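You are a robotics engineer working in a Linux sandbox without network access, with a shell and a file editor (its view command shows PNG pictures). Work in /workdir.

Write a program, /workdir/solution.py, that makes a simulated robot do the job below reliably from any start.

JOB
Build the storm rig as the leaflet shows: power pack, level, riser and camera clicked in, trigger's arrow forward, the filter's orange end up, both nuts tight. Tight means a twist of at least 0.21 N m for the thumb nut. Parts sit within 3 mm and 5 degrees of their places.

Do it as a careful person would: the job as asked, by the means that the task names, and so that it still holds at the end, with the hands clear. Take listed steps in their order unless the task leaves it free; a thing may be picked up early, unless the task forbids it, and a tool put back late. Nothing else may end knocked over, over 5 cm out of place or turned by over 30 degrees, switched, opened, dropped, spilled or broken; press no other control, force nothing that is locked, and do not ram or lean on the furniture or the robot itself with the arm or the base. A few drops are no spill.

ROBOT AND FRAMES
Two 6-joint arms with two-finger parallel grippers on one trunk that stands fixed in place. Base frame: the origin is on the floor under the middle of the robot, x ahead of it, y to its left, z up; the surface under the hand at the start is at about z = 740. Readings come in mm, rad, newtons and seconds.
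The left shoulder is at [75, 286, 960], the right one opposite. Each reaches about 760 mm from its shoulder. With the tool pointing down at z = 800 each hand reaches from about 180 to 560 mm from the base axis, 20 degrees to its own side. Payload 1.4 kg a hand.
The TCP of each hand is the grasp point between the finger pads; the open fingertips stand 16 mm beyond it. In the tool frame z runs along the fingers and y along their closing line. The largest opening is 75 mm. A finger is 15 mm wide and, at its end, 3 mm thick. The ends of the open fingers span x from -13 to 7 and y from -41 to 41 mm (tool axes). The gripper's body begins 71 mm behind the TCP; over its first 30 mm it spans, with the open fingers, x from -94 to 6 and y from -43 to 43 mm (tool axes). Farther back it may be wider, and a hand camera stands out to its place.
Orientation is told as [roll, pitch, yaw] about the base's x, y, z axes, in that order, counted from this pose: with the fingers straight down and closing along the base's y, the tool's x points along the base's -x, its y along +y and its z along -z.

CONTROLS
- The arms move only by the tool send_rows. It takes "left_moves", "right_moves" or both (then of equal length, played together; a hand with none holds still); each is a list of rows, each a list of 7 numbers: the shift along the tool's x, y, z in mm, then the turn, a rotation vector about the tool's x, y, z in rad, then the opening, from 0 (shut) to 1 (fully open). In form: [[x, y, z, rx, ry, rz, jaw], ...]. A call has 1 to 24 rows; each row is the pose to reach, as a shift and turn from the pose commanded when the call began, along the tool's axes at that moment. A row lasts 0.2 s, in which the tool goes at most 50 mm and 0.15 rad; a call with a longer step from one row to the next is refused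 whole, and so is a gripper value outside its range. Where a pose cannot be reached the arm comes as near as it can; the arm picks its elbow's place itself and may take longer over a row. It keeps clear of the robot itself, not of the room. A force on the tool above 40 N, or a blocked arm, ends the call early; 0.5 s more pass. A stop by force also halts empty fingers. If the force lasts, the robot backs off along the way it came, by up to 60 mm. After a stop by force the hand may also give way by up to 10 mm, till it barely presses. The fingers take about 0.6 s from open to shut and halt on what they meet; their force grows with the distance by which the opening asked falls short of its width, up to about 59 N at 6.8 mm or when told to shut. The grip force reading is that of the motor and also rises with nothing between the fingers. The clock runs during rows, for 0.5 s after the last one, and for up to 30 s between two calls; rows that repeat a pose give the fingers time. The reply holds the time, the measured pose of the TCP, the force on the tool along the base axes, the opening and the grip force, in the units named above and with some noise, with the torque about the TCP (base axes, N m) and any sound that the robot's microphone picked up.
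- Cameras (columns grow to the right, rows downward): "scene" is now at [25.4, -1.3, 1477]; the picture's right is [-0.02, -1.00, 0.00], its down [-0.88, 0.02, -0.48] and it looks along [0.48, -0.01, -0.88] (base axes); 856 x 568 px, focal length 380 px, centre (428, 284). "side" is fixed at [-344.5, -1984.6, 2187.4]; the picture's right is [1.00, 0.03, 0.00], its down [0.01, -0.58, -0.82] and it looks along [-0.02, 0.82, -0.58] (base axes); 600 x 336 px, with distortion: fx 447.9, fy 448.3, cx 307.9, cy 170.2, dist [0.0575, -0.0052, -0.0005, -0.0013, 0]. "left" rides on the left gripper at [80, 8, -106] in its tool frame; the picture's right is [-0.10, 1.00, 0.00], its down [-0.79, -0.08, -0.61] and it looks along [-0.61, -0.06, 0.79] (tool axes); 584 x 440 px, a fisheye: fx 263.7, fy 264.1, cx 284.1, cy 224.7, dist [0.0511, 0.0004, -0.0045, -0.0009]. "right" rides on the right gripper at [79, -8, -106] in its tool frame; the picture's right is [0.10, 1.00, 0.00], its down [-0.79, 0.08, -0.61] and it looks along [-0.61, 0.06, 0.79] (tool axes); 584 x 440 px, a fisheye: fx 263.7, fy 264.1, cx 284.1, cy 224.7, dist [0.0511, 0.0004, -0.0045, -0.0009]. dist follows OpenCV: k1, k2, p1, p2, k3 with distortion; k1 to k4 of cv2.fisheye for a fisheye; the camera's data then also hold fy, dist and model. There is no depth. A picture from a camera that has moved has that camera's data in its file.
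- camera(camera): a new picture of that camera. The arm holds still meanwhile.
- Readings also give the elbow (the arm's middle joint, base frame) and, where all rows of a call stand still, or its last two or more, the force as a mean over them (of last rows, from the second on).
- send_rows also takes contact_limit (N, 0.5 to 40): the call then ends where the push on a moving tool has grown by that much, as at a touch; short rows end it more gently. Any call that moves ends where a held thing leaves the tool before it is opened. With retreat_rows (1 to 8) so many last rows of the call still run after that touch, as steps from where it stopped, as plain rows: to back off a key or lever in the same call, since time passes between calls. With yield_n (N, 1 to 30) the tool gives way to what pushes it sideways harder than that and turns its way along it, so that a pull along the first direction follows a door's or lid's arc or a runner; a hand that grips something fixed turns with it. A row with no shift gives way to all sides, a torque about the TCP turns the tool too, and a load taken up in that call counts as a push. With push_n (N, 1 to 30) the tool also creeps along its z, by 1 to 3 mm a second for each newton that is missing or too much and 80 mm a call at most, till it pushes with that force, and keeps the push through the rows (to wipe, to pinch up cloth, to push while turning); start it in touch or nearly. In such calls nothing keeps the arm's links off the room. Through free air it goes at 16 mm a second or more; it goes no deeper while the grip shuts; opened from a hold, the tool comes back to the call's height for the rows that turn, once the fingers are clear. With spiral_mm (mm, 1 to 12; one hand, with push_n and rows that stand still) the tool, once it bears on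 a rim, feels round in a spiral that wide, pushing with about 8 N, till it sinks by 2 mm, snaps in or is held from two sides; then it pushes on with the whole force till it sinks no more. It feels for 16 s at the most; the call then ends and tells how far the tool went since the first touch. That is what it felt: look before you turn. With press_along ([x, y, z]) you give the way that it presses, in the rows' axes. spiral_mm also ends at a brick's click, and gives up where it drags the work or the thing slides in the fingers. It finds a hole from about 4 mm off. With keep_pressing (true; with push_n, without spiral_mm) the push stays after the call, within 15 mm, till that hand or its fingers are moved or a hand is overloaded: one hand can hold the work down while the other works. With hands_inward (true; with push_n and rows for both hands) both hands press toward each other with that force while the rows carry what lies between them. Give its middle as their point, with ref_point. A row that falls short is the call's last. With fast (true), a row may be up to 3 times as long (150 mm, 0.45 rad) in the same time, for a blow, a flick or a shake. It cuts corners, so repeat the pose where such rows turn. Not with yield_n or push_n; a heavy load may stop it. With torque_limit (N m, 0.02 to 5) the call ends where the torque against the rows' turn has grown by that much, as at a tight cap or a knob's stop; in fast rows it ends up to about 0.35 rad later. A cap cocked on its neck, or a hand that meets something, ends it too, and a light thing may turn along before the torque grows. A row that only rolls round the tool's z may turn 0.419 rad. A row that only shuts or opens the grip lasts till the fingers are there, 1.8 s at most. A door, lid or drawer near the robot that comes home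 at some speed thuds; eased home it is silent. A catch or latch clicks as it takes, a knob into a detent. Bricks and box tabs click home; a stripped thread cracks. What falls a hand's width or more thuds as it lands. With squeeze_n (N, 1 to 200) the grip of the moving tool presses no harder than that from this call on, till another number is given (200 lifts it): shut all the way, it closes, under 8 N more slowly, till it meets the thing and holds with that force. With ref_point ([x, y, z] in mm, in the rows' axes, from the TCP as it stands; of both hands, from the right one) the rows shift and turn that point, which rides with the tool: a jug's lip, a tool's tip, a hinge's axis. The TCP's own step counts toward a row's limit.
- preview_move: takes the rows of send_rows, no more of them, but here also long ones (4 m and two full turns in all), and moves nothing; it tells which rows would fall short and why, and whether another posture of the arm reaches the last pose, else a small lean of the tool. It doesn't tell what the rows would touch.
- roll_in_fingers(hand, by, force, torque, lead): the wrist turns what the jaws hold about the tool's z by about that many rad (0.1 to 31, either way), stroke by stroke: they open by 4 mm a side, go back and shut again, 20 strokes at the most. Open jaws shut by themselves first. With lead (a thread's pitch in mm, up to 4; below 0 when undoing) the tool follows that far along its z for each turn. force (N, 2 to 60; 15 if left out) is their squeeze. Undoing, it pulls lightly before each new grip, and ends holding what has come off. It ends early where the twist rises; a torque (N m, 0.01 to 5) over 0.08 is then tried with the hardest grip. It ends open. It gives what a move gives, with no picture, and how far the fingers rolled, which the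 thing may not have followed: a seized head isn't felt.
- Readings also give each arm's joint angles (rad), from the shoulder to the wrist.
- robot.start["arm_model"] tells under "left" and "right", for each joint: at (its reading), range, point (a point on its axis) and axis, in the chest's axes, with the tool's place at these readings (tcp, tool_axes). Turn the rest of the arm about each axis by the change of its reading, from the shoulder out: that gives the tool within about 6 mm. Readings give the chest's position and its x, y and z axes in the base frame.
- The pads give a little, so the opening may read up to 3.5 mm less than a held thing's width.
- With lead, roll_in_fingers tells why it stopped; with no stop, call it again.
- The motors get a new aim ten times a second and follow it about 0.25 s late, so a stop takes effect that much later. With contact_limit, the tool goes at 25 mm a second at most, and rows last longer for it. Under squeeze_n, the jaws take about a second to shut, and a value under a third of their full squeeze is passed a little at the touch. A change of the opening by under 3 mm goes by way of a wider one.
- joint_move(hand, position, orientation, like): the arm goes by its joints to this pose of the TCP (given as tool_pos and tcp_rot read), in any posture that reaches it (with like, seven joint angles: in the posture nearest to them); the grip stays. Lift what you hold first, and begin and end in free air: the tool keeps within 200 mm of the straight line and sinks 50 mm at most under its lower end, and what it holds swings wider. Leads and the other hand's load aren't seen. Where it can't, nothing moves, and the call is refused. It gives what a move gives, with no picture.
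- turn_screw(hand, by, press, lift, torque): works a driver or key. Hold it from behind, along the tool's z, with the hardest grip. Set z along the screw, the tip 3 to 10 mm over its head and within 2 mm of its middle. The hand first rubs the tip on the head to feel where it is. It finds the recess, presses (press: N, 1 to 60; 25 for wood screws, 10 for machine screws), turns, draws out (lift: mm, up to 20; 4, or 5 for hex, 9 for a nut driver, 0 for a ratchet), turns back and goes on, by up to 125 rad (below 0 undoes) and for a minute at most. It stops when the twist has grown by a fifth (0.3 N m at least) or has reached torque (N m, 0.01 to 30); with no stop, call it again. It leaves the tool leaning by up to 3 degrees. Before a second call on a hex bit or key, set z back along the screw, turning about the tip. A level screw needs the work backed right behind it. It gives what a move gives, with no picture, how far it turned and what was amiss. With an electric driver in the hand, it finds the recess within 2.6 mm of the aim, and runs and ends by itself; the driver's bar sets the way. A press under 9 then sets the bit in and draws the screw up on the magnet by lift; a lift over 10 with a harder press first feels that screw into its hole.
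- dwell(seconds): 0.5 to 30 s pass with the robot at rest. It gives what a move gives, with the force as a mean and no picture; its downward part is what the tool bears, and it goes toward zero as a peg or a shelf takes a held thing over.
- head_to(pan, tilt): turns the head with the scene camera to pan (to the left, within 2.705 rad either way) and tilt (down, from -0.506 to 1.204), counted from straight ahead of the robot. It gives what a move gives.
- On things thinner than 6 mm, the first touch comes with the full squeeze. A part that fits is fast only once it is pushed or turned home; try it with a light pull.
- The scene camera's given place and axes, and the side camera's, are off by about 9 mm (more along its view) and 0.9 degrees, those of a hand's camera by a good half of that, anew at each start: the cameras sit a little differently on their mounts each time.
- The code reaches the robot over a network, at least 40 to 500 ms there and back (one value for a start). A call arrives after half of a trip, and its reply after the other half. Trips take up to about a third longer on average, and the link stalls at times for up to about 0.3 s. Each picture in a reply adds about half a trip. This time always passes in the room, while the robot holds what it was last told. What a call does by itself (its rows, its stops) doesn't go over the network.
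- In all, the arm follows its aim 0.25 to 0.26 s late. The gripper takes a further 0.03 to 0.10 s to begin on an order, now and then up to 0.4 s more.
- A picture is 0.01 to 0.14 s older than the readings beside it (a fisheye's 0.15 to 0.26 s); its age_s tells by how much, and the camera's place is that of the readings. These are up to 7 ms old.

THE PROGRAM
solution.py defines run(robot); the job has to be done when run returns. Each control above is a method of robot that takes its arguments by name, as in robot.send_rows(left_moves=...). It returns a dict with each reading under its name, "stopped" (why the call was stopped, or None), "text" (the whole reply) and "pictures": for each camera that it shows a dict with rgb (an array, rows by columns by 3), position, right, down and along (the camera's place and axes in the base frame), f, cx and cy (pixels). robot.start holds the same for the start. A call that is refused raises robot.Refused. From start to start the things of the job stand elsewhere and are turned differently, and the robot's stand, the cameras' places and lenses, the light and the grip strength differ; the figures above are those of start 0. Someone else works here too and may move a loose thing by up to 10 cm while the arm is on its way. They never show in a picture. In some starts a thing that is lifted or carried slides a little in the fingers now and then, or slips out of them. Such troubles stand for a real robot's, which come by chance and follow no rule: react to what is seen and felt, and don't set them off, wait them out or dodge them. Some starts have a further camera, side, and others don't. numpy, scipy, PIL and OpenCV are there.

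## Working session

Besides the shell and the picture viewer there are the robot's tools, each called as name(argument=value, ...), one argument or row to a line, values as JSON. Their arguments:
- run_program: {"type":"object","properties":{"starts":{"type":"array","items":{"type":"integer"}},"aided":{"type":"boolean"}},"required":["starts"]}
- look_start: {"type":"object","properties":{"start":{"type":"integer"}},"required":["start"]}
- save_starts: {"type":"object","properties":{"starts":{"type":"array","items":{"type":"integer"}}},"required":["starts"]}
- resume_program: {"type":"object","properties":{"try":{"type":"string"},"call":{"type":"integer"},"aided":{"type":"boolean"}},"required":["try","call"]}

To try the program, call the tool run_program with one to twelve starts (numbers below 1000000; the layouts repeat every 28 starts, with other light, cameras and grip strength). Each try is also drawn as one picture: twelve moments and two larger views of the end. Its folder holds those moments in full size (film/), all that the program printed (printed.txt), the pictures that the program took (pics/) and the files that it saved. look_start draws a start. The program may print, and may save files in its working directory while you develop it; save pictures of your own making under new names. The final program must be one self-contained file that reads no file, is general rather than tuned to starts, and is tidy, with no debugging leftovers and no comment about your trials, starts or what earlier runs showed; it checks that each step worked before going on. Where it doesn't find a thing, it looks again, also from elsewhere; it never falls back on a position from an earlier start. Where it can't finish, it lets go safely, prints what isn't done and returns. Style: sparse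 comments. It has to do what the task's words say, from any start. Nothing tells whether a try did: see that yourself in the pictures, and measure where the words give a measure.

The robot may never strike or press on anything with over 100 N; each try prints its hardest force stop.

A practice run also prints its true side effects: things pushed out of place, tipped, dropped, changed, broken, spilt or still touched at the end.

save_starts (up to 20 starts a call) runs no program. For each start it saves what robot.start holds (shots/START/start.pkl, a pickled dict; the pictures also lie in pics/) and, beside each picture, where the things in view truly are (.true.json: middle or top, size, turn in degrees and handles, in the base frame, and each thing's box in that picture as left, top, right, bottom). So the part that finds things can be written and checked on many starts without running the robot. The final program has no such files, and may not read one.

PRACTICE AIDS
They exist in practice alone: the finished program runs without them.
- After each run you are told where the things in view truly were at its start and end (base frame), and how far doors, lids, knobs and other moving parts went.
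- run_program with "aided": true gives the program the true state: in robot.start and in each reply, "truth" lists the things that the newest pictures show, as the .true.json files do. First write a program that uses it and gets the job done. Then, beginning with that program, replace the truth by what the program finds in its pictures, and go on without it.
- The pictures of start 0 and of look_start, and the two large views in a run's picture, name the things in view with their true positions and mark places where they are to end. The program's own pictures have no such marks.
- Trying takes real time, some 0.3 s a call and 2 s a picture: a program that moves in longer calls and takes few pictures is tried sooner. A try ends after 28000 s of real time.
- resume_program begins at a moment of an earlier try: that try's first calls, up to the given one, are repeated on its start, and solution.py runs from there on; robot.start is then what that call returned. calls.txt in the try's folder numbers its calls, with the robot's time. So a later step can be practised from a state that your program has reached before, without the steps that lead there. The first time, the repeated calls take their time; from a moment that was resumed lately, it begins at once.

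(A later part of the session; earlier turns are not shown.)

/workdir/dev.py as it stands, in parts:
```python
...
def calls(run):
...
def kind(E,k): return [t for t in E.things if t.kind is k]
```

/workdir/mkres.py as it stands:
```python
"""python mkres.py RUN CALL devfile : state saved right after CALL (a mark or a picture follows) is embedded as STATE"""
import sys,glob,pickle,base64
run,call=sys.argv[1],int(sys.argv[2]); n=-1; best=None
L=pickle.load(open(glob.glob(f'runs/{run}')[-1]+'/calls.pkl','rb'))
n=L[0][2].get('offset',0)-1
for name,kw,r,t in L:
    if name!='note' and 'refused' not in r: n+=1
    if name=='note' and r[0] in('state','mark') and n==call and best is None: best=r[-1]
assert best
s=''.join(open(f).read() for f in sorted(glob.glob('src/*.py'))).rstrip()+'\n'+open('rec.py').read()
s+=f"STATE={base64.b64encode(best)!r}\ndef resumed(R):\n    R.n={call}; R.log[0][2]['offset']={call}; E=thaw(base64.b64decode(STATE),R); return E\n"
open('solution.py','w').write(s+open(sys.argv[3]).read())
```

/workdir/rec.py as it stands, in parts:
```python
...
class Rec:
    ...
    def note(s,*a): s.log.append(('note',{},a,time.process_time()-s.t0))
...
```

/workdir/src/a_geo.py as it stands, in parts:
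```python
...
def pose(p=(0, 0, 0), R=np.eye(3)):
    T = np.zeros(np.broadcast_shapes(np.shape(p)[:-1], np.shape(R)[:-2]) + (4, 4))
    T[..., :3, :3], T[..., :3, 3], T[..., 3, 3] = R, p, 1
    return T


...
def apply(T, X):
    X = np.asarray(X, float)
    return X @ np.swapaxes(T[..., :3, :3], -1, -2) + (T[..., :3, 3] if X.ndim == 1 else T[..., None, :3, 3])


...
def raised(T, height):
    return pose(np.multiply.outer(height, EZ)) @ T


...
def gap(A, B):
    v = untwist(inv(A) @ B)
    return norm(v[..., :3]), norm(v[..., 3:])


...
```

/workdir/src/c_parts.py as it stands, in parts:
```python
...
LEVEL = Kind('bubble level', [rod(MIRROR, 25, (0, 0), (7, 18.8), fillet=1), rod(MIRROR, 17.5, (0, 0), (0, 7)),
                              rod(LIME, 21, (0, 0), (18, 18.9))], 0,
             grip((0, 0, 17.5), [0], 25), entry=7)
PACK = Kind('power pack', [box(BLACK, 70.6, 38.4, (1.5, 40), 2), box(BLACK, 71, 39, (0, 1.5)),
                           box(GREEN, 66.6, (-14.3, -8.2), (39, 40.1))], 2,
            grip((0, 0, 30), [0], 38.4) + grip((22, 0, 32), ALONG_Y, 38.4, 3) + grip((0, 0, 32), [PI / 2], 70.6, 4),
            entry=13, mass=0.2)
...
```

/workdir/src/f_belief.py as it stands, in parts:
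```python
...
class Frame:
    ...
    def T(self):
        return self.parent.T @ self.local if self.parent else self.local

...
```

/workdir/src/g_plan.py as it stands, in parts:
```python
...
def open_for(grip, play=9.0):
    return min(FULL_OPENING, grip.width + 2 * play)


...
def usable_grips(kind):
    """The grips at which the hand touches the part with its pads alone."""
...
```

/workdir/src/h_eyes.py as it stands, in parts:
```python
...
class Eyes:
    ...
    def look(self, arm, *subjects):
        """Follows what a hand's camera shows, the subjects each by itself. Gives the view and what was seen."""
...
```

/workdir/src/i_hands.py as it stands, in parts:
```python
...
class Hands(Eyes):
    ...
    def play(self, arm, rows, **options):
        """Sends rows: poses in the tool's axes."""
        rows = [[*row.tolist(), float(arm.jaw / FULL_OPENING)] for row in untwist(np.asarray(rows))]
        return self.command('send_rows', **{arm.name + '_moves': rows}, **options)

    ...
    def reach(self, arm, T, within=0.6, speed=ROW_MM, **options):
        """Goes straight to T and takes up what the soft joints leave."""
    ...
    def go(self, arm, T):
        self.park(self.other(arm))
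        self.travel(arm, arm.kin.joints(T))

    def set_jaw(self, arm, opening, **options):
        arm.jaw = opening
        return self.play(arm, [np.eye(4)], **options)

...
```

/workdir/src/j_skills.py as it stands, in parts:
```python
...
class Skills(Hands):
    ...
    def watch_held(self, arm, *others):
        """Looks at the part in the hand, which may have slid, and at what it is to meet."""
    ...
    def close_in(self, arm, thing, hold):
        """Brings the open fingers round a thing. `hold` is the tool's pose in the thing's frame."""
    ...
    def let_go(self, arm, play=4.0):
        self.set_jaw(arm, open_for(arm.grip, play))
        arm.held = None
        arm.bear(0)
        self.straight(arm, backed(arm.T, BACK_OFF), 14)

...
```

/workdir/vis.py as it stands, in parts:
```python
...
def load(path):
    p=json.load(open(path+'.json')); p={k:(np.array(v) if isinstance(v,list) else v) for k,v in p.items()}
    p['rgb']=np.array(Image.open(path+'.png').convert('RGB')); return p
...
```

View /workdir/tmp/m.png

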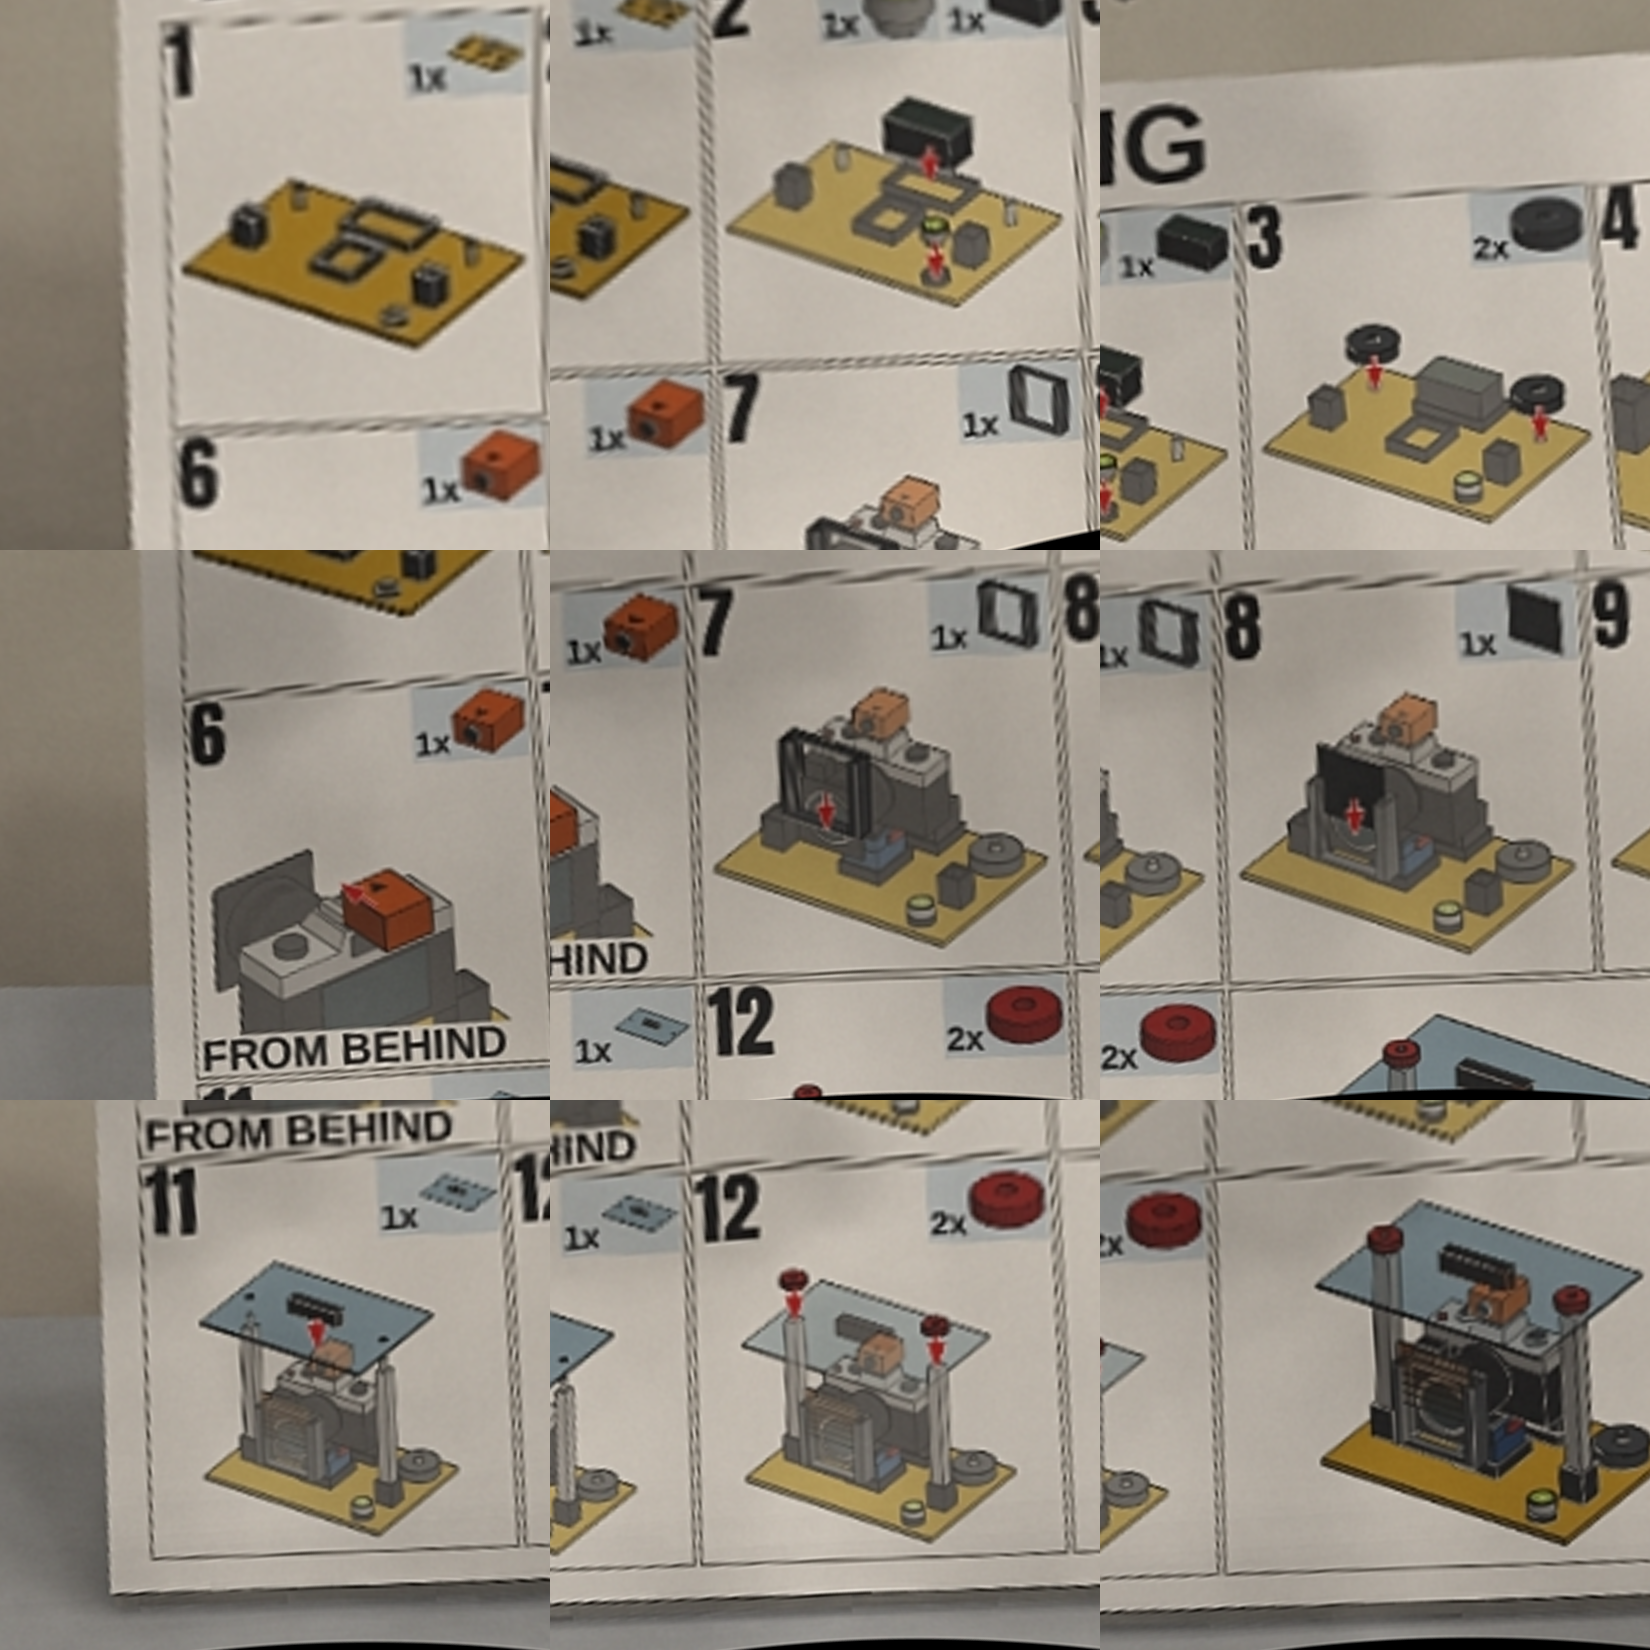

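```bash
cd /workdir && grep -il "click\|sound\|thud\|heard" runs/*/calls.txt runs/*/printed.txt | head; head -c 1500 runs/016_start5/calls.txt; echo; sed -n 72,78p runs/016_start5/calls.txt | cut -c1-400; python - <<'E'
import pickle,glob
L=pickle.load(open('runs/016_start5/calls.pkl','rb'))
n=-1
for name,kw,r,t in L:
    if name!='note':
        n+=1
        if n in (74,): print(r['text']); print({k:v for k,v in r.items() if k not in('text','truth','pictures')})
        if n in (75,78,107,110):
            print(n,[ (t['name'],t['centre'],t['tilt'],t['foot_top_z'],t['yaw']) for t in r['truth'] if t['name'] in('bubble level','power pack','ground plate')])
print(L[0][2]['truth'][0])
E
```

```text
1 3.2 s send_rows
2 6.5 s send_rows
3 11.4 s send_rows
4 11.6 s camera
5 32.5 s send_rows
6 36.8 s send_rows
7 36.9 s camera
8 41.3 s send_rows
9 41.5 s camera
10 46.5 s send_rows
11 46.6 s camera
12 51.2 s send_rows
13 51.4 s camera
14 56.9 s send_rows
15 57.1 s camera
16 61.0 s send_rows
17 64.3 s send_rows
18 68.8 s send_rows
19 69.0 s camera
20 73.3 s send_rows
21 73.5 s camera
22 77.3 s send_rows
23 77.5 s camera
24 82.1 s send_rows
25 82.3 s camera
26 83.6 s camera
27 88.8 s send_rows
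28 89.0 s camera
29 93.5 s send_rows
30 93.7 s camera
31 101.1 s send_rows
32 101.3 s camera
33 103.8 s send_rows
34 104.0 s camera
35 106.8 s send_rows
36 108.1 s send_rows
37 109.3 s send_rows
38 110.7 s send_rows
39 112.3 s send_rows
40 113.8 s send_rows
41 115.3 s send_rows
42 116.6 s send_rows
43 118.5 s send_rows
44 120.2 s send_rows
45 121.7 s send_rows
46 123.0 s send_rows
47 124.3 s send_rows
48 125.5 s send_rows
49 127.5 s send_rows
50 127.7 s camera
51 133.2 s send_rows
52 137.1 s send_rows
53 137.4 s camera
54 139.1 s send_rows
55 140.8 s send_rows
56 141.0 s camera
57 143.4 s send_rows
58 144.8 s send_rows
59 146.2 s send_rows
60 147.9 s send_rows
61 152.9 s send_rows
62 157.0 s send_rows
63 157.2 s camera
64 159.6 s send_rows
65 160.9 s send_rows
66 162.2 s send_rows
67 162.4 s camera
68 164.4 s send_rows
69 165.7 s send_rows
70 166.9 s send_rows
71 168.3 s send_rows
72 168.5 s camera
73 171.0 s send_rows
74 173.3 s send_rows
75 173.5 s camera
76 175.6 s send_rows
77 177.9 s 
72 168.5 s camera
73 171.0 s send_rows
74 173.3 s send_rows
75 173.5 s camera
76 175.6 s send_rows
77 177.9 s send_rows
78 178.1 s camera
clock: 173.3
left_tool_pos: [75.5, 532.5, 1004.3]
left_tcp_rot: [-0.004, -0.141, 1.506]
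left_wrist_force: [0.3, -2.2, -0.3]
left_mean force: [0.07, -0.75, -0.61]
left_ft_torque: [0.01, 0.01, 0.03]
left_grip_width: 50.2
left_gripper_force: 0.0
left_joint angles: [-1.506, -0.106, 0.0, 1.815, 1.292, 1.567, 0.0]
left_elbow: [59.0, 292.0, 1222.0]
right_tool_pos: [347.8, -296.8, 770.5]
right_tcp_rot: [-0.026, -0.066, 0.01]
right_wrist_force: [2.0, 0.5, 20.3]
right_mean force: [1.08, 0.58, 18.75]
right_ft_torque: [-0.15, 0.12, -0.02]
right_grip_width: 23.5
right_gripper_force: 51.1
right_joint angles: [0.024, 0.475, 0.0, 2.14, 0.461, 1.597, 0.014]
right_elbow: [201.0, -297.0, 1194.9]
right joints allow a turn about the tool's z of: [2.094, -2.094]
chest position: [-0.3, 0.2, 960.0]
chest axes: [[1.0, 0.0, 0.0002], [0.0, 1.0, -0.0002], [-0.0002, 0.0002, 1.0]]
head pan, tilt: [-0.41, 1.124]
{'stopped': None, 'clock': 173.3, 'left_tool_pos': [75.5, 532.5, 1004.3], 'left_tcp_rot': [-0.004, -0.141, 1.506], 'left_wrist_force': [0.3, -2.2, -0.3], 'left_mean force': [0.07, -0.75, -0.61], 'left_ft_torque': [0.01, 0.01, 0.03], 'left_grip_width': 50.2, 'left_gripper_force': 0.0, 'left_joint angles': [-1.506, -0.106, 0.0, 1.815, 1.292, 1.567, 0.0], 'left_elbow': [59.0, 292.0, 1222.0], 'right_tool_pos': [347.8, -296.8, 770.5], 'right_tcp_rot': [-0.026, -0.066, 0.01], 'right_wrist_force': [2.0, 0.5, 20.3], 'right_mean force': [1.08, 0.58, 18.75], 'right_ft_torque': [-0.15, 0.12, -0.02], 'right_grip_width': 23.5, 'right_gripper_force': 51.1, 'right_joint angles': [0.024, 0.475, 0.0, 2.14, 0.461, 1.597, 0.014], 'right_elbow': [201.0, -297.0, 1194.9], "right joints allow a turn about the tool's z of": [2.094, -2.094], 'chest position': [-0.3, 0.2, 960.0], 'chest axes': [[1.0, 0.0, 0.0002], [0.0, 1.0, -0.0002], [-0.0002, 0.0002, 1.0]], 'head pan, tilt': [-0.41, 1.124]}
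75 [('ground plate', [412.0, -208.0, 760.0], 0, [740.0, 781.0], -91.0), ('power pack', [277.0, -224.0, 760.0], 0, [740.0, 780.0], 174.0), ('bubble level', [346.0, -295.0, 760.0], 2, [750.0, 770.0], 73.0)]
78 [('ground plate', [412.0, -208.0, 760.0], 0, [740.0, 781.0], -91.0), ('power pack', [277.0, -224.0, 760.0], 0, [740.0, 780.0], 174.0), ('bubble level', [347.0, -295.0, 760.0], 0, [750.0, 769.0], 74.0)]
107 [('ground plate', [412.0, -208.0, 760.0], 0, [740.0, 781.0], -91.0), ('power pack', [470.0, -208.0, 770.0], 2, [749.0, 791.0], -91.0), ('bubble level', [347.0, -295.0, 760.0], 0, [750.0, 769.0], 74.0)]
110 [('ground plate', [412.0, -208.0, 760.0], 0, [740.0, 781.0], -91.0), ('power pack', [470.0, -209.0, 770.0], 0, [750.0, 790.0], -91.0), ('bubble level', [347.0, -295.0, 760.0], 0, [750.0, 769.0], 74.0)]
{'name': 'ground plate', 'centre': [454.0, -249.0, 760.0], 'size': [250.0, 170.0, 41.0], 'yaw': -95.0, 'tilt': 0, 'foot_top_z': [740.0, 781.0]}
```

```bash
cd /workdir && cat > tmp/x_click.py <<'E'
def main(R):
    E=resumed(R); arm=[a for a in E.arms if a.held][0]; name=arm.held.kind.name
    def tr(r): return [(t['centre'],t['tilt'],t['foot_top_z']) for t in r['truth'] if t['name']==name]
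    def step(d,pic):
        r=E.play(arm,[pose((0,0,d))]*3)
        extra=[l for l in r['text'].split('\n') if not l.startswith(('left','right','clock','chest','head'))]
        E.note(d,np.array(r['right_tool_pos']),np.array(r['right_mean force']),np.degrees(r['right_tcp_rot']),tr(R.camera(camera='right')) if pic else '',extra)
        return r['right_mean force'][2]
    E.watch_held(arm,E.plate)
    step(DOWN,1)
    for i in range(22):
        if step(1.5,i%2)>27: break
    for j in range(i+14):
        step(-1.5,j%2)
E
(echo "DOWN=5"; cat tmp/x_click.py) > tmp/x1.py; python mkres.py 016_start5 71 tmp/x1.py
```

```text
(no output)
```

resume_program(
  try="016_start5",
  call=71,
  aided=true,
)

```text
start 5: the program ran to its end; ended at 221 s after 55 calls; force stops 0; side effects: rig level is still touched; picture: runs/018_start5/film.png
truly, at the start (base frame, mm): ground plate middle [454.0, -249.0, 760.0], turned -95.0 degrees; lightning trigger middle [308.0, -651.0, 755.0], turned -29.0 degrees; filter holder middle [272.0, -530.0, 781.0], turned 121.0 degrees; square dark filter middle [414.0, -630.0, 782.0], turned -90.0 degrees; tall graduated filter middle [455.0, -630.0, 795.0], turned -90.0 degrees; round weight middle [608.0, 113.0, 748.0], turned -40.0 degrees; round weight middle [624.0, -55.0, 748.0], turned -34.0 degrees; roof post middle [505.0, 170.0, 847.0], turned -90.0 degrees; roof post middle [505.0, 100.0, 847.0], turned -90.0 degrees; rain roof middle [353.0, 130.0, 752.0], turned 62.0 degrees; camera riser middle [378.0, -461.0, 766.0], turned -130.0 degrees; power pack middle [277.0, -224.0, 760.0], turned 174.0 degrees; bubble level middle [247.0, -675.0, 750.0], turned -88.0 degrees; silver camera middle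 [516.0, -485.0, 788.0], turned 61.0 degrees; thumb nut middle [249.0, -162.0, 747.0], turned -153.0 degrees; thumb nut middle [302.0, -348.0, 747.0], turned 137.0 degrees
truly, at the end (base frame, mm): ground plate middle [412.0, -208.0, 760.0], turned -91.0 degrees; lightning trigger middle [308.0, -651.0, 755.0], turned -29.0 degrees; filter holder middle [272.0, -530.0, 781.0], turned 121.0 degrees; square dark filter middle [414.0, -630.0, 782.0], turned -90.0 degrees; tall graduated filter middle [455.0, -630.0, 795.0], turned -90.0 degrees; round weight middle [608.0, 113.0, 748.0], turned -40.0 degrees; round weight middle [624.0, -55.0, 748.0], turned -34.0 degrees; roof post middle [505.0, 170.0, 847.0], turned -90.0 degrees; roof post middle [505.0, 100.0, 847.0], turned -90.0 degrees; rain roof middle [353.0, 130.0, 752.0], turned 62.0 degrees; camera riser middle [378.0, -461.0, 766.0], turned -130.0 degrees; power pack middle [277.0, -224.0, 760.0], turned 174.0 degrees; bubble level middle [345.0, -296.0, 782.0], turned 74.0 degrees; silver camera middle [516.0, -485.0, 788.0], turned 61.0 degrees; thumb nut middle [249.0, -162.0, 747.0], turned -153.0 degrees; thumb nut middle [302.0, -348.0, 747.0], turned 137.0 degrees
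cpu 1 calls 126 [(-1.5, array([ 347.5, -296.9,  794.7]), array([ 0.6,  0.2, -1.1]), array([-1.4, -4.1,  0.6]), [([345.0, -296.0, 782.0], 2, [772.0, 792.0])], [])]
```

```bash
cd /workdir && python show.py '018*' 0 | cut -c1-200
```

```text
== 018_start5
74 5 [347.5 -296.6 777.2] [-0. 0.4 2.5] [-1.4 -4.2 0.6] [([346.0, -295.0, 765.0], 2, [755.0, 775.0])] []
75 1.5 [347.9 -296.4 775.1] [-0.4 0.3 1.7] [-1.4 -4.2 0.6]  []
77 1.5 [348. -296.7 774. ] [-0.1 0.4 1.2] [-1.4 -4.2 0.5] [([346.0, -295.0, 761.0], 2, [751.0, 772.0])] []
78 1.5 [348.2 -296.5 772.5] [-1. 0.1 1.2] [-1.4 -4.1 0.6]  []
80 1.5 [348.2 -296.9 771.8] [0.4 1. 5.4] [-1.4 -4.1 0.5] [([346.0, -295.0, 760.0], 2, [750.0, 770.0])] []
81 1.5 [348.1 -296.9 771.5] [0. 1. 8.5] [-1.4 -4.1 0.5]  []
83 1.5 [348.1 -296.9 771.5] [0.2 1. 9.2] [-1.4 -4.1 0.5] [([346.0, -295.0, 760.0], 2, [750.0, 770.0])] []
84 1.5 [348.1 -297.3 771.3] [0.6 1. 12.7] [-1.4 -4. 0.5]  []
86 1.5 [347.9 -297.3 770.8] [0.5 1. 18.4] [-1.4 -4. 0.5] [([346.0, -295.0, 760.0], 2, [749.0, 770.0])] []
87 1.5 [347.4 -297.1 770.5] [1. 1.6 22.8] [-1.4 -3.9 0.5]  []
89 1.5 [345.8 -297.3 769.3] [1.6 1.1 26.6] [-1.4 -3.3 0.5] [([346.0, -295.0, 760.0], 2, [750.0, 770.0])] []
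90 1.5 [345.2 -297.4 768.9] [1. 1.4 28.8] [-1.5 -2.8 0.5]  []
91 -1.5 [345.4 -296.9 769.2] [1.6 0.8 26.9] [-1.5 -2.9 0.5]  []
93 -1.5 [347.1 -296.9 770. ] [2.8 0.6 22.1] [-1.5 -3.2 0.5] [([346.0, -295.0, 760.0], 2, [750.0, 770.0])] []
94 -1.5 [348. -296.8 770.7] [2.7 0.6 18.6] [-1.5 -3.3 0.5]  []
96 -1.5 [348. -296.4 771.1] [2.9 0.2 14.9] [-1.4 -3.6 0.6] [([346.0, -295.0, 760.0], 2, [750.0, 770.0])] []
97 -1.5 [348.1 -296.7 771.3] [3. 0.7 11.1] [-1.4 -3.7 0.6]  []
99 -1.5 [348.2 -296.8 771.5] [2.8 0.7 8.5] [-1.4 -3.7 0.5] [([346.0, -295.0, 760.0], 2, [750.0, 770.0])] []
100 -1.5 [348.2 -296.5 772.1] [3.1 0.3 5.8] [-1.4 -3.9 0.6]  []
102 -1.5 [348.2 -296.6 772.2] [1.7 0. 3. ] [-1.4 -4. 0.6] [([346.0, -295.0, 760.0], 2, [750.0, 770.0])] []
103 -1.5 [348.2 -296.8 772.9] [2.2 0.4 -0.2] [-1.4 -4.1 0.5]  []
105 -1.5 [348.4 -296.7 773.9] [0.6 0.7 -1.5] [-1.4 -4.1 0.5] [([346.0, -295.0, 761.0], 2, [751.0, 771.0])] []
106 -1.5 [348.5 -296.7 775.3] [0.1 0.4 -2. ] [-1.4 -4.1 0.6]  []
108 -1.5 [348.3 -297.1 777.2] [0.4 0.3 -1.8] [-1.4 -4.2 0.5] [([346.0, -295.0, 764.0], 2, [754.0, 774.0])] []
109 -1.5 [348. -296.5 778.8] [0.5 -0.3 -1.6] [-1.4 -4. 0.6]  []
111 -1.5 [347.8 -296.2 779.6] [0.2 -0.1 -1.4] [-1.4 -4. 0.6] [([346.0, -295.0, 767.0], 2, [757.0, 777.0])] []
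112 -1.5 [348.2 -297.1 781.4] [0. 0. -1.6] [-1.4 -4. 0.5]  []
114 -1.5 [348. -296.7 783.3] [0.5 -0.2 -1.5] [-1.4 -4. 0.6] [([346.0, -295.0, 770.0], 2, [760.0, 780.0])] []
115 -1.5 [347.6 -296.7 784.5] [0.7 -0. -1.5] [-1.4 -4. 0.6]  []
117 -1.5 [347.9 -296.7 786.4] [1.4 0.4 -1.6] [-1.4 -4.1 0.6] [([346.0, -295.0, 773.0], 2, [763.0, 783.0])] []
118 -1.5 [347.8 -296.5 787.3] [0.2 -0.1 -1.5] [-1.4 -4.1 0.6]  []
120 -1.5 [347.5 -296.7 788.7] [0.1 0. -1.7] [-1.4 -4. 0.6] [([345.0, -295.0, 776.0], 2, [765.0, 786.0])] []
121 -1.5 [347.7 -297. 791.1] [-0. 0.3 -1.8] [-1.4 -4. 0.6]  []
123 -1.5 [347.6 -296.8 792. ] [0.5 0.2 -1.7] [-1.4 -4. 0.6] [([345.0, -295.0, 779.0], 2, [769.0, 789.0])] []
124 -1.5 [347.4 -296.2 793.1] [0. -0.1 -2.2] [-1.4 -4. 0.7]  []
126 -1.5 [347.5 -296.9 794.7] [0.6 0.2 -1.1] [-1.4 -4.1 0.6] [([345.0, -296.0, 782.0], 2, [772.0, 792.0])] []
```

```bash
cd /workdir && cat > tmp/x_click2.py <<'E'
def main(R):
    E=resumed(R); arm=E.arms[1]
    def tr(r,name): return [(t['centre'],t['tilt'],t['foot_top_z']) for t in r['truth'] if t['name']==name]
    def step(d,name):
        r=E.play(arm,[pose((0,0,d))]*3)
        extra=[l for l in r['text'].split('\n') if not l.startswith(('left','right','clock','chest','head'))]
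        E.note(d,np.array(r['right_tool_pos']),np.array(r['right_mean force']),tr(R.camera(camera='right'),name) if name else '',extra)
        return r['right_mean force'][2]
    for K,top in ((PACK,40),(LEVEL,19)):
        part=[t for t in E.things if t.kind is K][0]
        arm.jaw=0; T=pose(apply(part.T,(0,0,top+24)),arm.T[:3,:3])
        E.go(arm,raised(T,25)); E.look(arm,part); T=pose(apply(part.T,(0,0,top+23)),arm.T[:3,:3]); E.reach(arm,T,1,8)
        for i in range(22):
            if step(2,K.name if i%2 else None)>33: break
        step(-35,K.name)
        g=usable_grips(K); g=min(g,key=lambda g:g.cost)
        hold=min((tw@g.T for tw in K.twins),key=lambda h:gap(part.T@h,arm.T)[1]); arm.jaw,arm.grip=open_for(g),g
        E.close_in(arm,part,hold); E.set_jaw(arm,0)
        for j in range(8):
            if step(-1.5,K.name if j%2 else None)<-8: break
        step(1.5*j,K.name); E.let_go(arm)
E
python mkres.py 016_start5 110 tmp/x_click2.py
```

```text
(no output)
```

resume_program(
  try="016_start5",
  call=110,
  aided=true,
)

```text
start 5: the program ran to its end; ended at 340 s after 93 calls; force stops 0; side effects: none; picture: runs/019_start5/film.png
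truly, at the start (base frame, mm): ground plate middle [454.0, -249.0, 760.0], turned -95.0 degrees; lightning trigger middle [308.0, -651.0, 755.0], turned -29.0 degrees; filter holder middle [272.0, -530.0, 781.0], turned 121.0 degrees; square dark filter middle [414.0, -630.0, 782.0], turned -90.0 degrees; tall graduated filter middle [455.0, -630.0, 795.0], turned -90.0 degrees; round weight middle [608.0, 113.0, 748.0], turned -40.0 degrees; round weight middle [624.0, -55.0, 748.0], turned -34.0 degrees; roof post middle [505.0, 170.0, 847.0], turned -90.0 degrees; roof post middle [505.0, 100.0, 847.0], turned -90.0 degrees; rain roof middle [353.0, 130.0, 752.0], turned 62.0 degrees; camera riser middle [378.0, -461.0, 766.0], turned -130.0 degrees; power pack middle [277.0, -224.0, 760.0], turned 174.0 degrees; bubble level middle [247.0, -675.0, 750.0], turned -88.0 degrees; silver camera middle [516.0, -485.0, 788.0], turned 61.0 degrees; thumb nut middle [249.0, -162.0, 747.0], turned -153.0 degrees; thumb nut middle [302.0, -348.0, 747.0], turned 137.0 degrees
truly, at the end (base frame, mm): ground plate middle [412.0, -208.0, 760.0], turned -91.0 degrees; lightning trigger middle [308.0, -651.0, 755.0], turned -29.0 degrees; filter holder middle [272.0, -530.0, 781.0], turned 121.0 degrees; square dark filter middle [414.0, -630.0, 782.0], turned -90.0 degrees; tall graduated filter middle [455.0, -630.0, 795.0], turned -90.0 degrees; round weight middle [608.0, 113.0, 748.0], turned -40.0 degrees; round weight middle [624.0, -55.0, 748.0], turned -34.0 degrees; roof post middle [505.0, 170.0, 847.0], turned -90.0 degrees; roof post middle [505.0, 100.0, 847.0], turned -90.0 degrees; rain roof middle [353.0, 130.0, 752.0], turned 62.0 degrees; camera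 riser middle [378.0, -461.0, 766.0], turned -130.0 degrees; power pack middle [470.0, -209.0, 769.0], turned -91.0 degrees; bubble level middle [347.0, -295.0, 760.0], turned 74.0 degrees; silver camera middle [516.0, -485.0, 788.0], turned 61.0 degrees; thumb nut middle [249.0, -162.0, 747.0], turned -153.0 degrees; thumb nut middle [302.0, -348.0, 747.0], turned 137.0 degrees
cpu 3 calls 203 [(10.5, array([ 347.6, -292.4,  778.8]), array([-0.3,  0.3,  1.3]), [([346.0, -295.0, 763.0], 0, [753.0, 773.0])], [])]
```

```bash
cd /workdir && python show.py '019*' 0 | cut -c1-200
```

```text
== 019_start5
115 2 [470.7 -203.9 813. ] [0.4 0.4 0.8]  []
117 2 [470.5 -204. 810.8] [-0.2 0.1 1.3] [([470.0, -209.0, 769.0], 0, [749.0, 789.0])] []
118 2 [470.4 -204.4 808. ] [-0.4 0.4 0.9]  []
120 2 [470.5 -204.7 807.5] [-2.9 -0.1 3.9] [([470.0, -209.0, 769.0], 0, [749.0, 789.0])] []
121 2 [470.5 -204.6 807. ] [-2.2 0.4 6. ]  []
123 2 [470.3 -204.5 806.6] [1.1 2.3 11.1] [([470.0, -209.0, 769.0], 0, [749.0, 789.0])] []
124 2 [470.5 -204.6 806.1] [-3.2 0.9 13.3]  []
126 2 [470.4 -204.9 805.8] [0.3 3.1 16.7] [([470.0, -209.0, 769.0], 0, [749.0, 789.0])] []
127 2 [470.1 -205.2 805.3] [-0.4 3.7 20.3]  []
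129 2 [470. -205.3 805. ] [-0.4 4.2 22.1] [([470.0, -209.0, 769.0], 0, [749.0, 789.0])] []
130 2 [469.8 -205.1 804.5] [-3.3 3.2 24.6]  []
132 2 [468.9 -205.7 803.4] [-3.6 4.5 26.7] [([470.0, -209.0, 769.0], 0, [749.0, 789.0])] []
133 2 [468.6 -206.1 802.4] [-3.9 4.6 28.1]  []
135 2 [467.6 -206. 801.1] [-2.3 5.1 29. ] [([470.0, -209.0, 769.0], 0, [749.0, 789.0])] []
136 2 [466.8 -206.7 799.2] [-2.5 5.9 30. ]  []
138 2 [466.3 -206.6 798.2] [-2.5 5.4 31.4] [([470.0, -209.0, 769.0], 0, [749.0, 789.0])] []
139 2 [466.3 -206.8 797.7] [-4.9 5.9 34.2]  []
141 -35 [468.5 -206. 811.6] [0.6 0.6 -1.3] [([470.0, -209.0, 769.0], 0, [749.0, 789.0])] []
149 -1.5 [471.4 -203. 790.3] [-0.6 -0.4 0.1]  []
151 -1.5 [471.3 -203. 790.6] [-1. -0.2 -1.4] [([470.0, -209.0, 769.0], 0, [749.0, 789.0])] []
152 -1.5 [471.6 -203.9 791.3] [-1.8 -0.3 -5.7]  []
154 -1.5 [471.5 -203.7 791.6] [0.1 0.3 -6.8] [([470.0, -209.0, 769.0], 0, [749.0, 789.0])] []
155 -1.5 [471.1 -203.5 791.9] [-0.4 -0.1 -9.6]  []
157 6.0 [471.5 -202.9 790.5] [-4.8 -1.3 -1.9] [([470.0, -209.0, 769.0], 0, [749.0, 789.0])] []
163 2 [348.7 -291. 789.5] [-0.8 0.1 0.8]  []
165 2 [349.4 -291.2 788. ] [-0.3 0.1 1.2] [([347.0, -295.0, 760.0], 0, [750.0, 769.0])] []
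166 2 [349.1 -291.2 786.8] [0.6 0.5 3.5]  []
168 2 [348.8 -290.6 785.9] [-0.4 0.5 6.2] [([347.0, -295.0, 759.0], 0, [749.0, 768.0])] ['heard: snap']
169 2 [348.8 -291.5 785.1] [-1.7 1.9 13.2]  []
171 2 [348.7 -291.6 784.7] [-2.6 2.1 17.5] [([347.0, -295.0, 759.0], 0, [749.0, 768.0])] []
172 2 [348.4 -291.3 784.3] [-2.6 3.5 21.4]  []
174 2 [347.8 -291.3 783.1] [-2.7 4.4 28.5] [([347.0, -295.0, 759.0], 0, [749.0, 768.0])] []
175 2 [345.5 -291.9 780.9] [-2.5 4.9 28.8]  []
177 2 [344.3 -292.5 779.7] [-2.5 6.6 31.9] [([347.0, -295.0, 759.0], 0, [749.0, 768.0])] []
178 2 [344.2 -292.6 779.2] [-4.6 6.8 37.3]  []
180 -35 [348.1 -290.4 802.1] [0.5 0.1 -1.5] [([347.0, -295.0, 759.0], 0, [749.0, 768.0])] []
188 -1.5 [347.8 -291.9 775. ] [-3.6 -1.5 -5.1]  []
190 -1.5 [347.7 -292. 775.5] [-0.1 -0.1 -6.2] [([347.0, -295.0, 759.0], 0, [749.0, 768.0])] []
191 -1.5 [347.7 -290.9 779. ] [0.2 -0.2 -1.8]  ['heard: pop']
193 -1.5 [347.6 -291. 780.1] [0.8 -0.2 -1.3] [([346.0, -295.0, 764.0], 0, [754.0, 773.0])] []
194 -1.5 [346.4 -290.6 782.1] [1.2 -0.3 -1.4]  []
196 -1.5 [346.9 -290.7 782.6] [-0.3 0.1 -1.4] [([345.0, -294.0, 766.0], 1, [757.0, 776.0])] []
197 -1.5 [346.8 -290.6 785.2] [1.2 0.1 -1.5]  []
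199 -1.5 [346.9 -290. 786.9] [-0.3 -0.5 -1.2] [([346.0, -294.0, 771.0], 0, [761.0, 780.0])] []
201 10.5 [347.6 -292.4 778.8] [-0.3 0.3 1.3] [([346.0, -295.0, 763.0], 0, [753.0, 773.0])] []
```

```bash
cd /workdir && python show.py '019*' 3 110 118 | cut -c1-200; python - <<'E'
import pickle,glob
L=pickle.load(open('runs/019_start5/calls.pkl','rb'))
n=109
for name,kw,r,t in L:
    if name!='note':
        n+=1
        if 'heard' in r or 'heard' in r.get('text',''): print(n,repr(r.get('heard')))
        if n<118 and 'truth' in r:
            print(n,name,[ (t['name'],t['centre'],t['tilt'],t['foot_top_z'],t['yaw']) for t in r['truth'] if t['name'] in('power pack',)])
E
```

```text
== 019_start5
111 r 4  [472.1 -201.4 842.1] F [0. 1. -1.] w 0.0 
112 look plat0.78/3 weig0.92/2 nut0.72/0 nut0.91/0 pack0.71/5
113 r 6  [473.3 -202.6 819.7] F [-2. -0. 1.] w 0.0 
114 r 3  [471.3 -203.9 814.5] F [1. 0. 1.] w 0.0 
115 r 3  [470.7 -203.9 813. ] F [1. 0. -0.] w 0.0 
115 2 [470.7 -203.9 813. ] [0.4 0.4 0.8]  []
116 r 3  [470.5 -204. 810.8] F [1. 0. 1.] w 0.0 
117 2 [470.5 -204. 810.8] [-0.2 0.1 1.3] [([470.0, -209.0, 769.0], 0, [749.0, 789.0])] []
118 r 3  [470.4 -204.4 808. ] F [-1. 1. 0.] w 0.0 
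118 2 [470.4 -204.4 808. ] [-0.4 0.4 0.9]  []
110 start [('power pack', [470.0, -209.0, 769.0], 0, [749.0, 789.0], -91.0)]
111 send_rows [('power pack', [470.0, -209.0, 769.0], 0, [749.0, 789.0], -91.0)]
112 camera [('power pack', [470.0, -209.0, 769.0], 0, [749.0, 789.0], -91.0)]
113 send_rows [('power pack', [470.0, -209.0, 769.0], 0, [749.0, 789.0], -91.0)]
114 send_rows [('power pack', [470.0, -209.0, 769.0], 0, [749.0, 789.0], -91.0)]
115 send_rows [('power pack', [470.0, -209.0, 769.0], 0, [749.0, 789.0], -91.0)]
116 send_rows [('power pack', [470.0, -209.0, 769.0], 0, [749.0, 789.0], -91.0)]
117 camera [('power pack', [470.0, -209.0, 769.0], 0, [749.0, 789.0], -91.0)]
167 'snap'
191 'pop'
```

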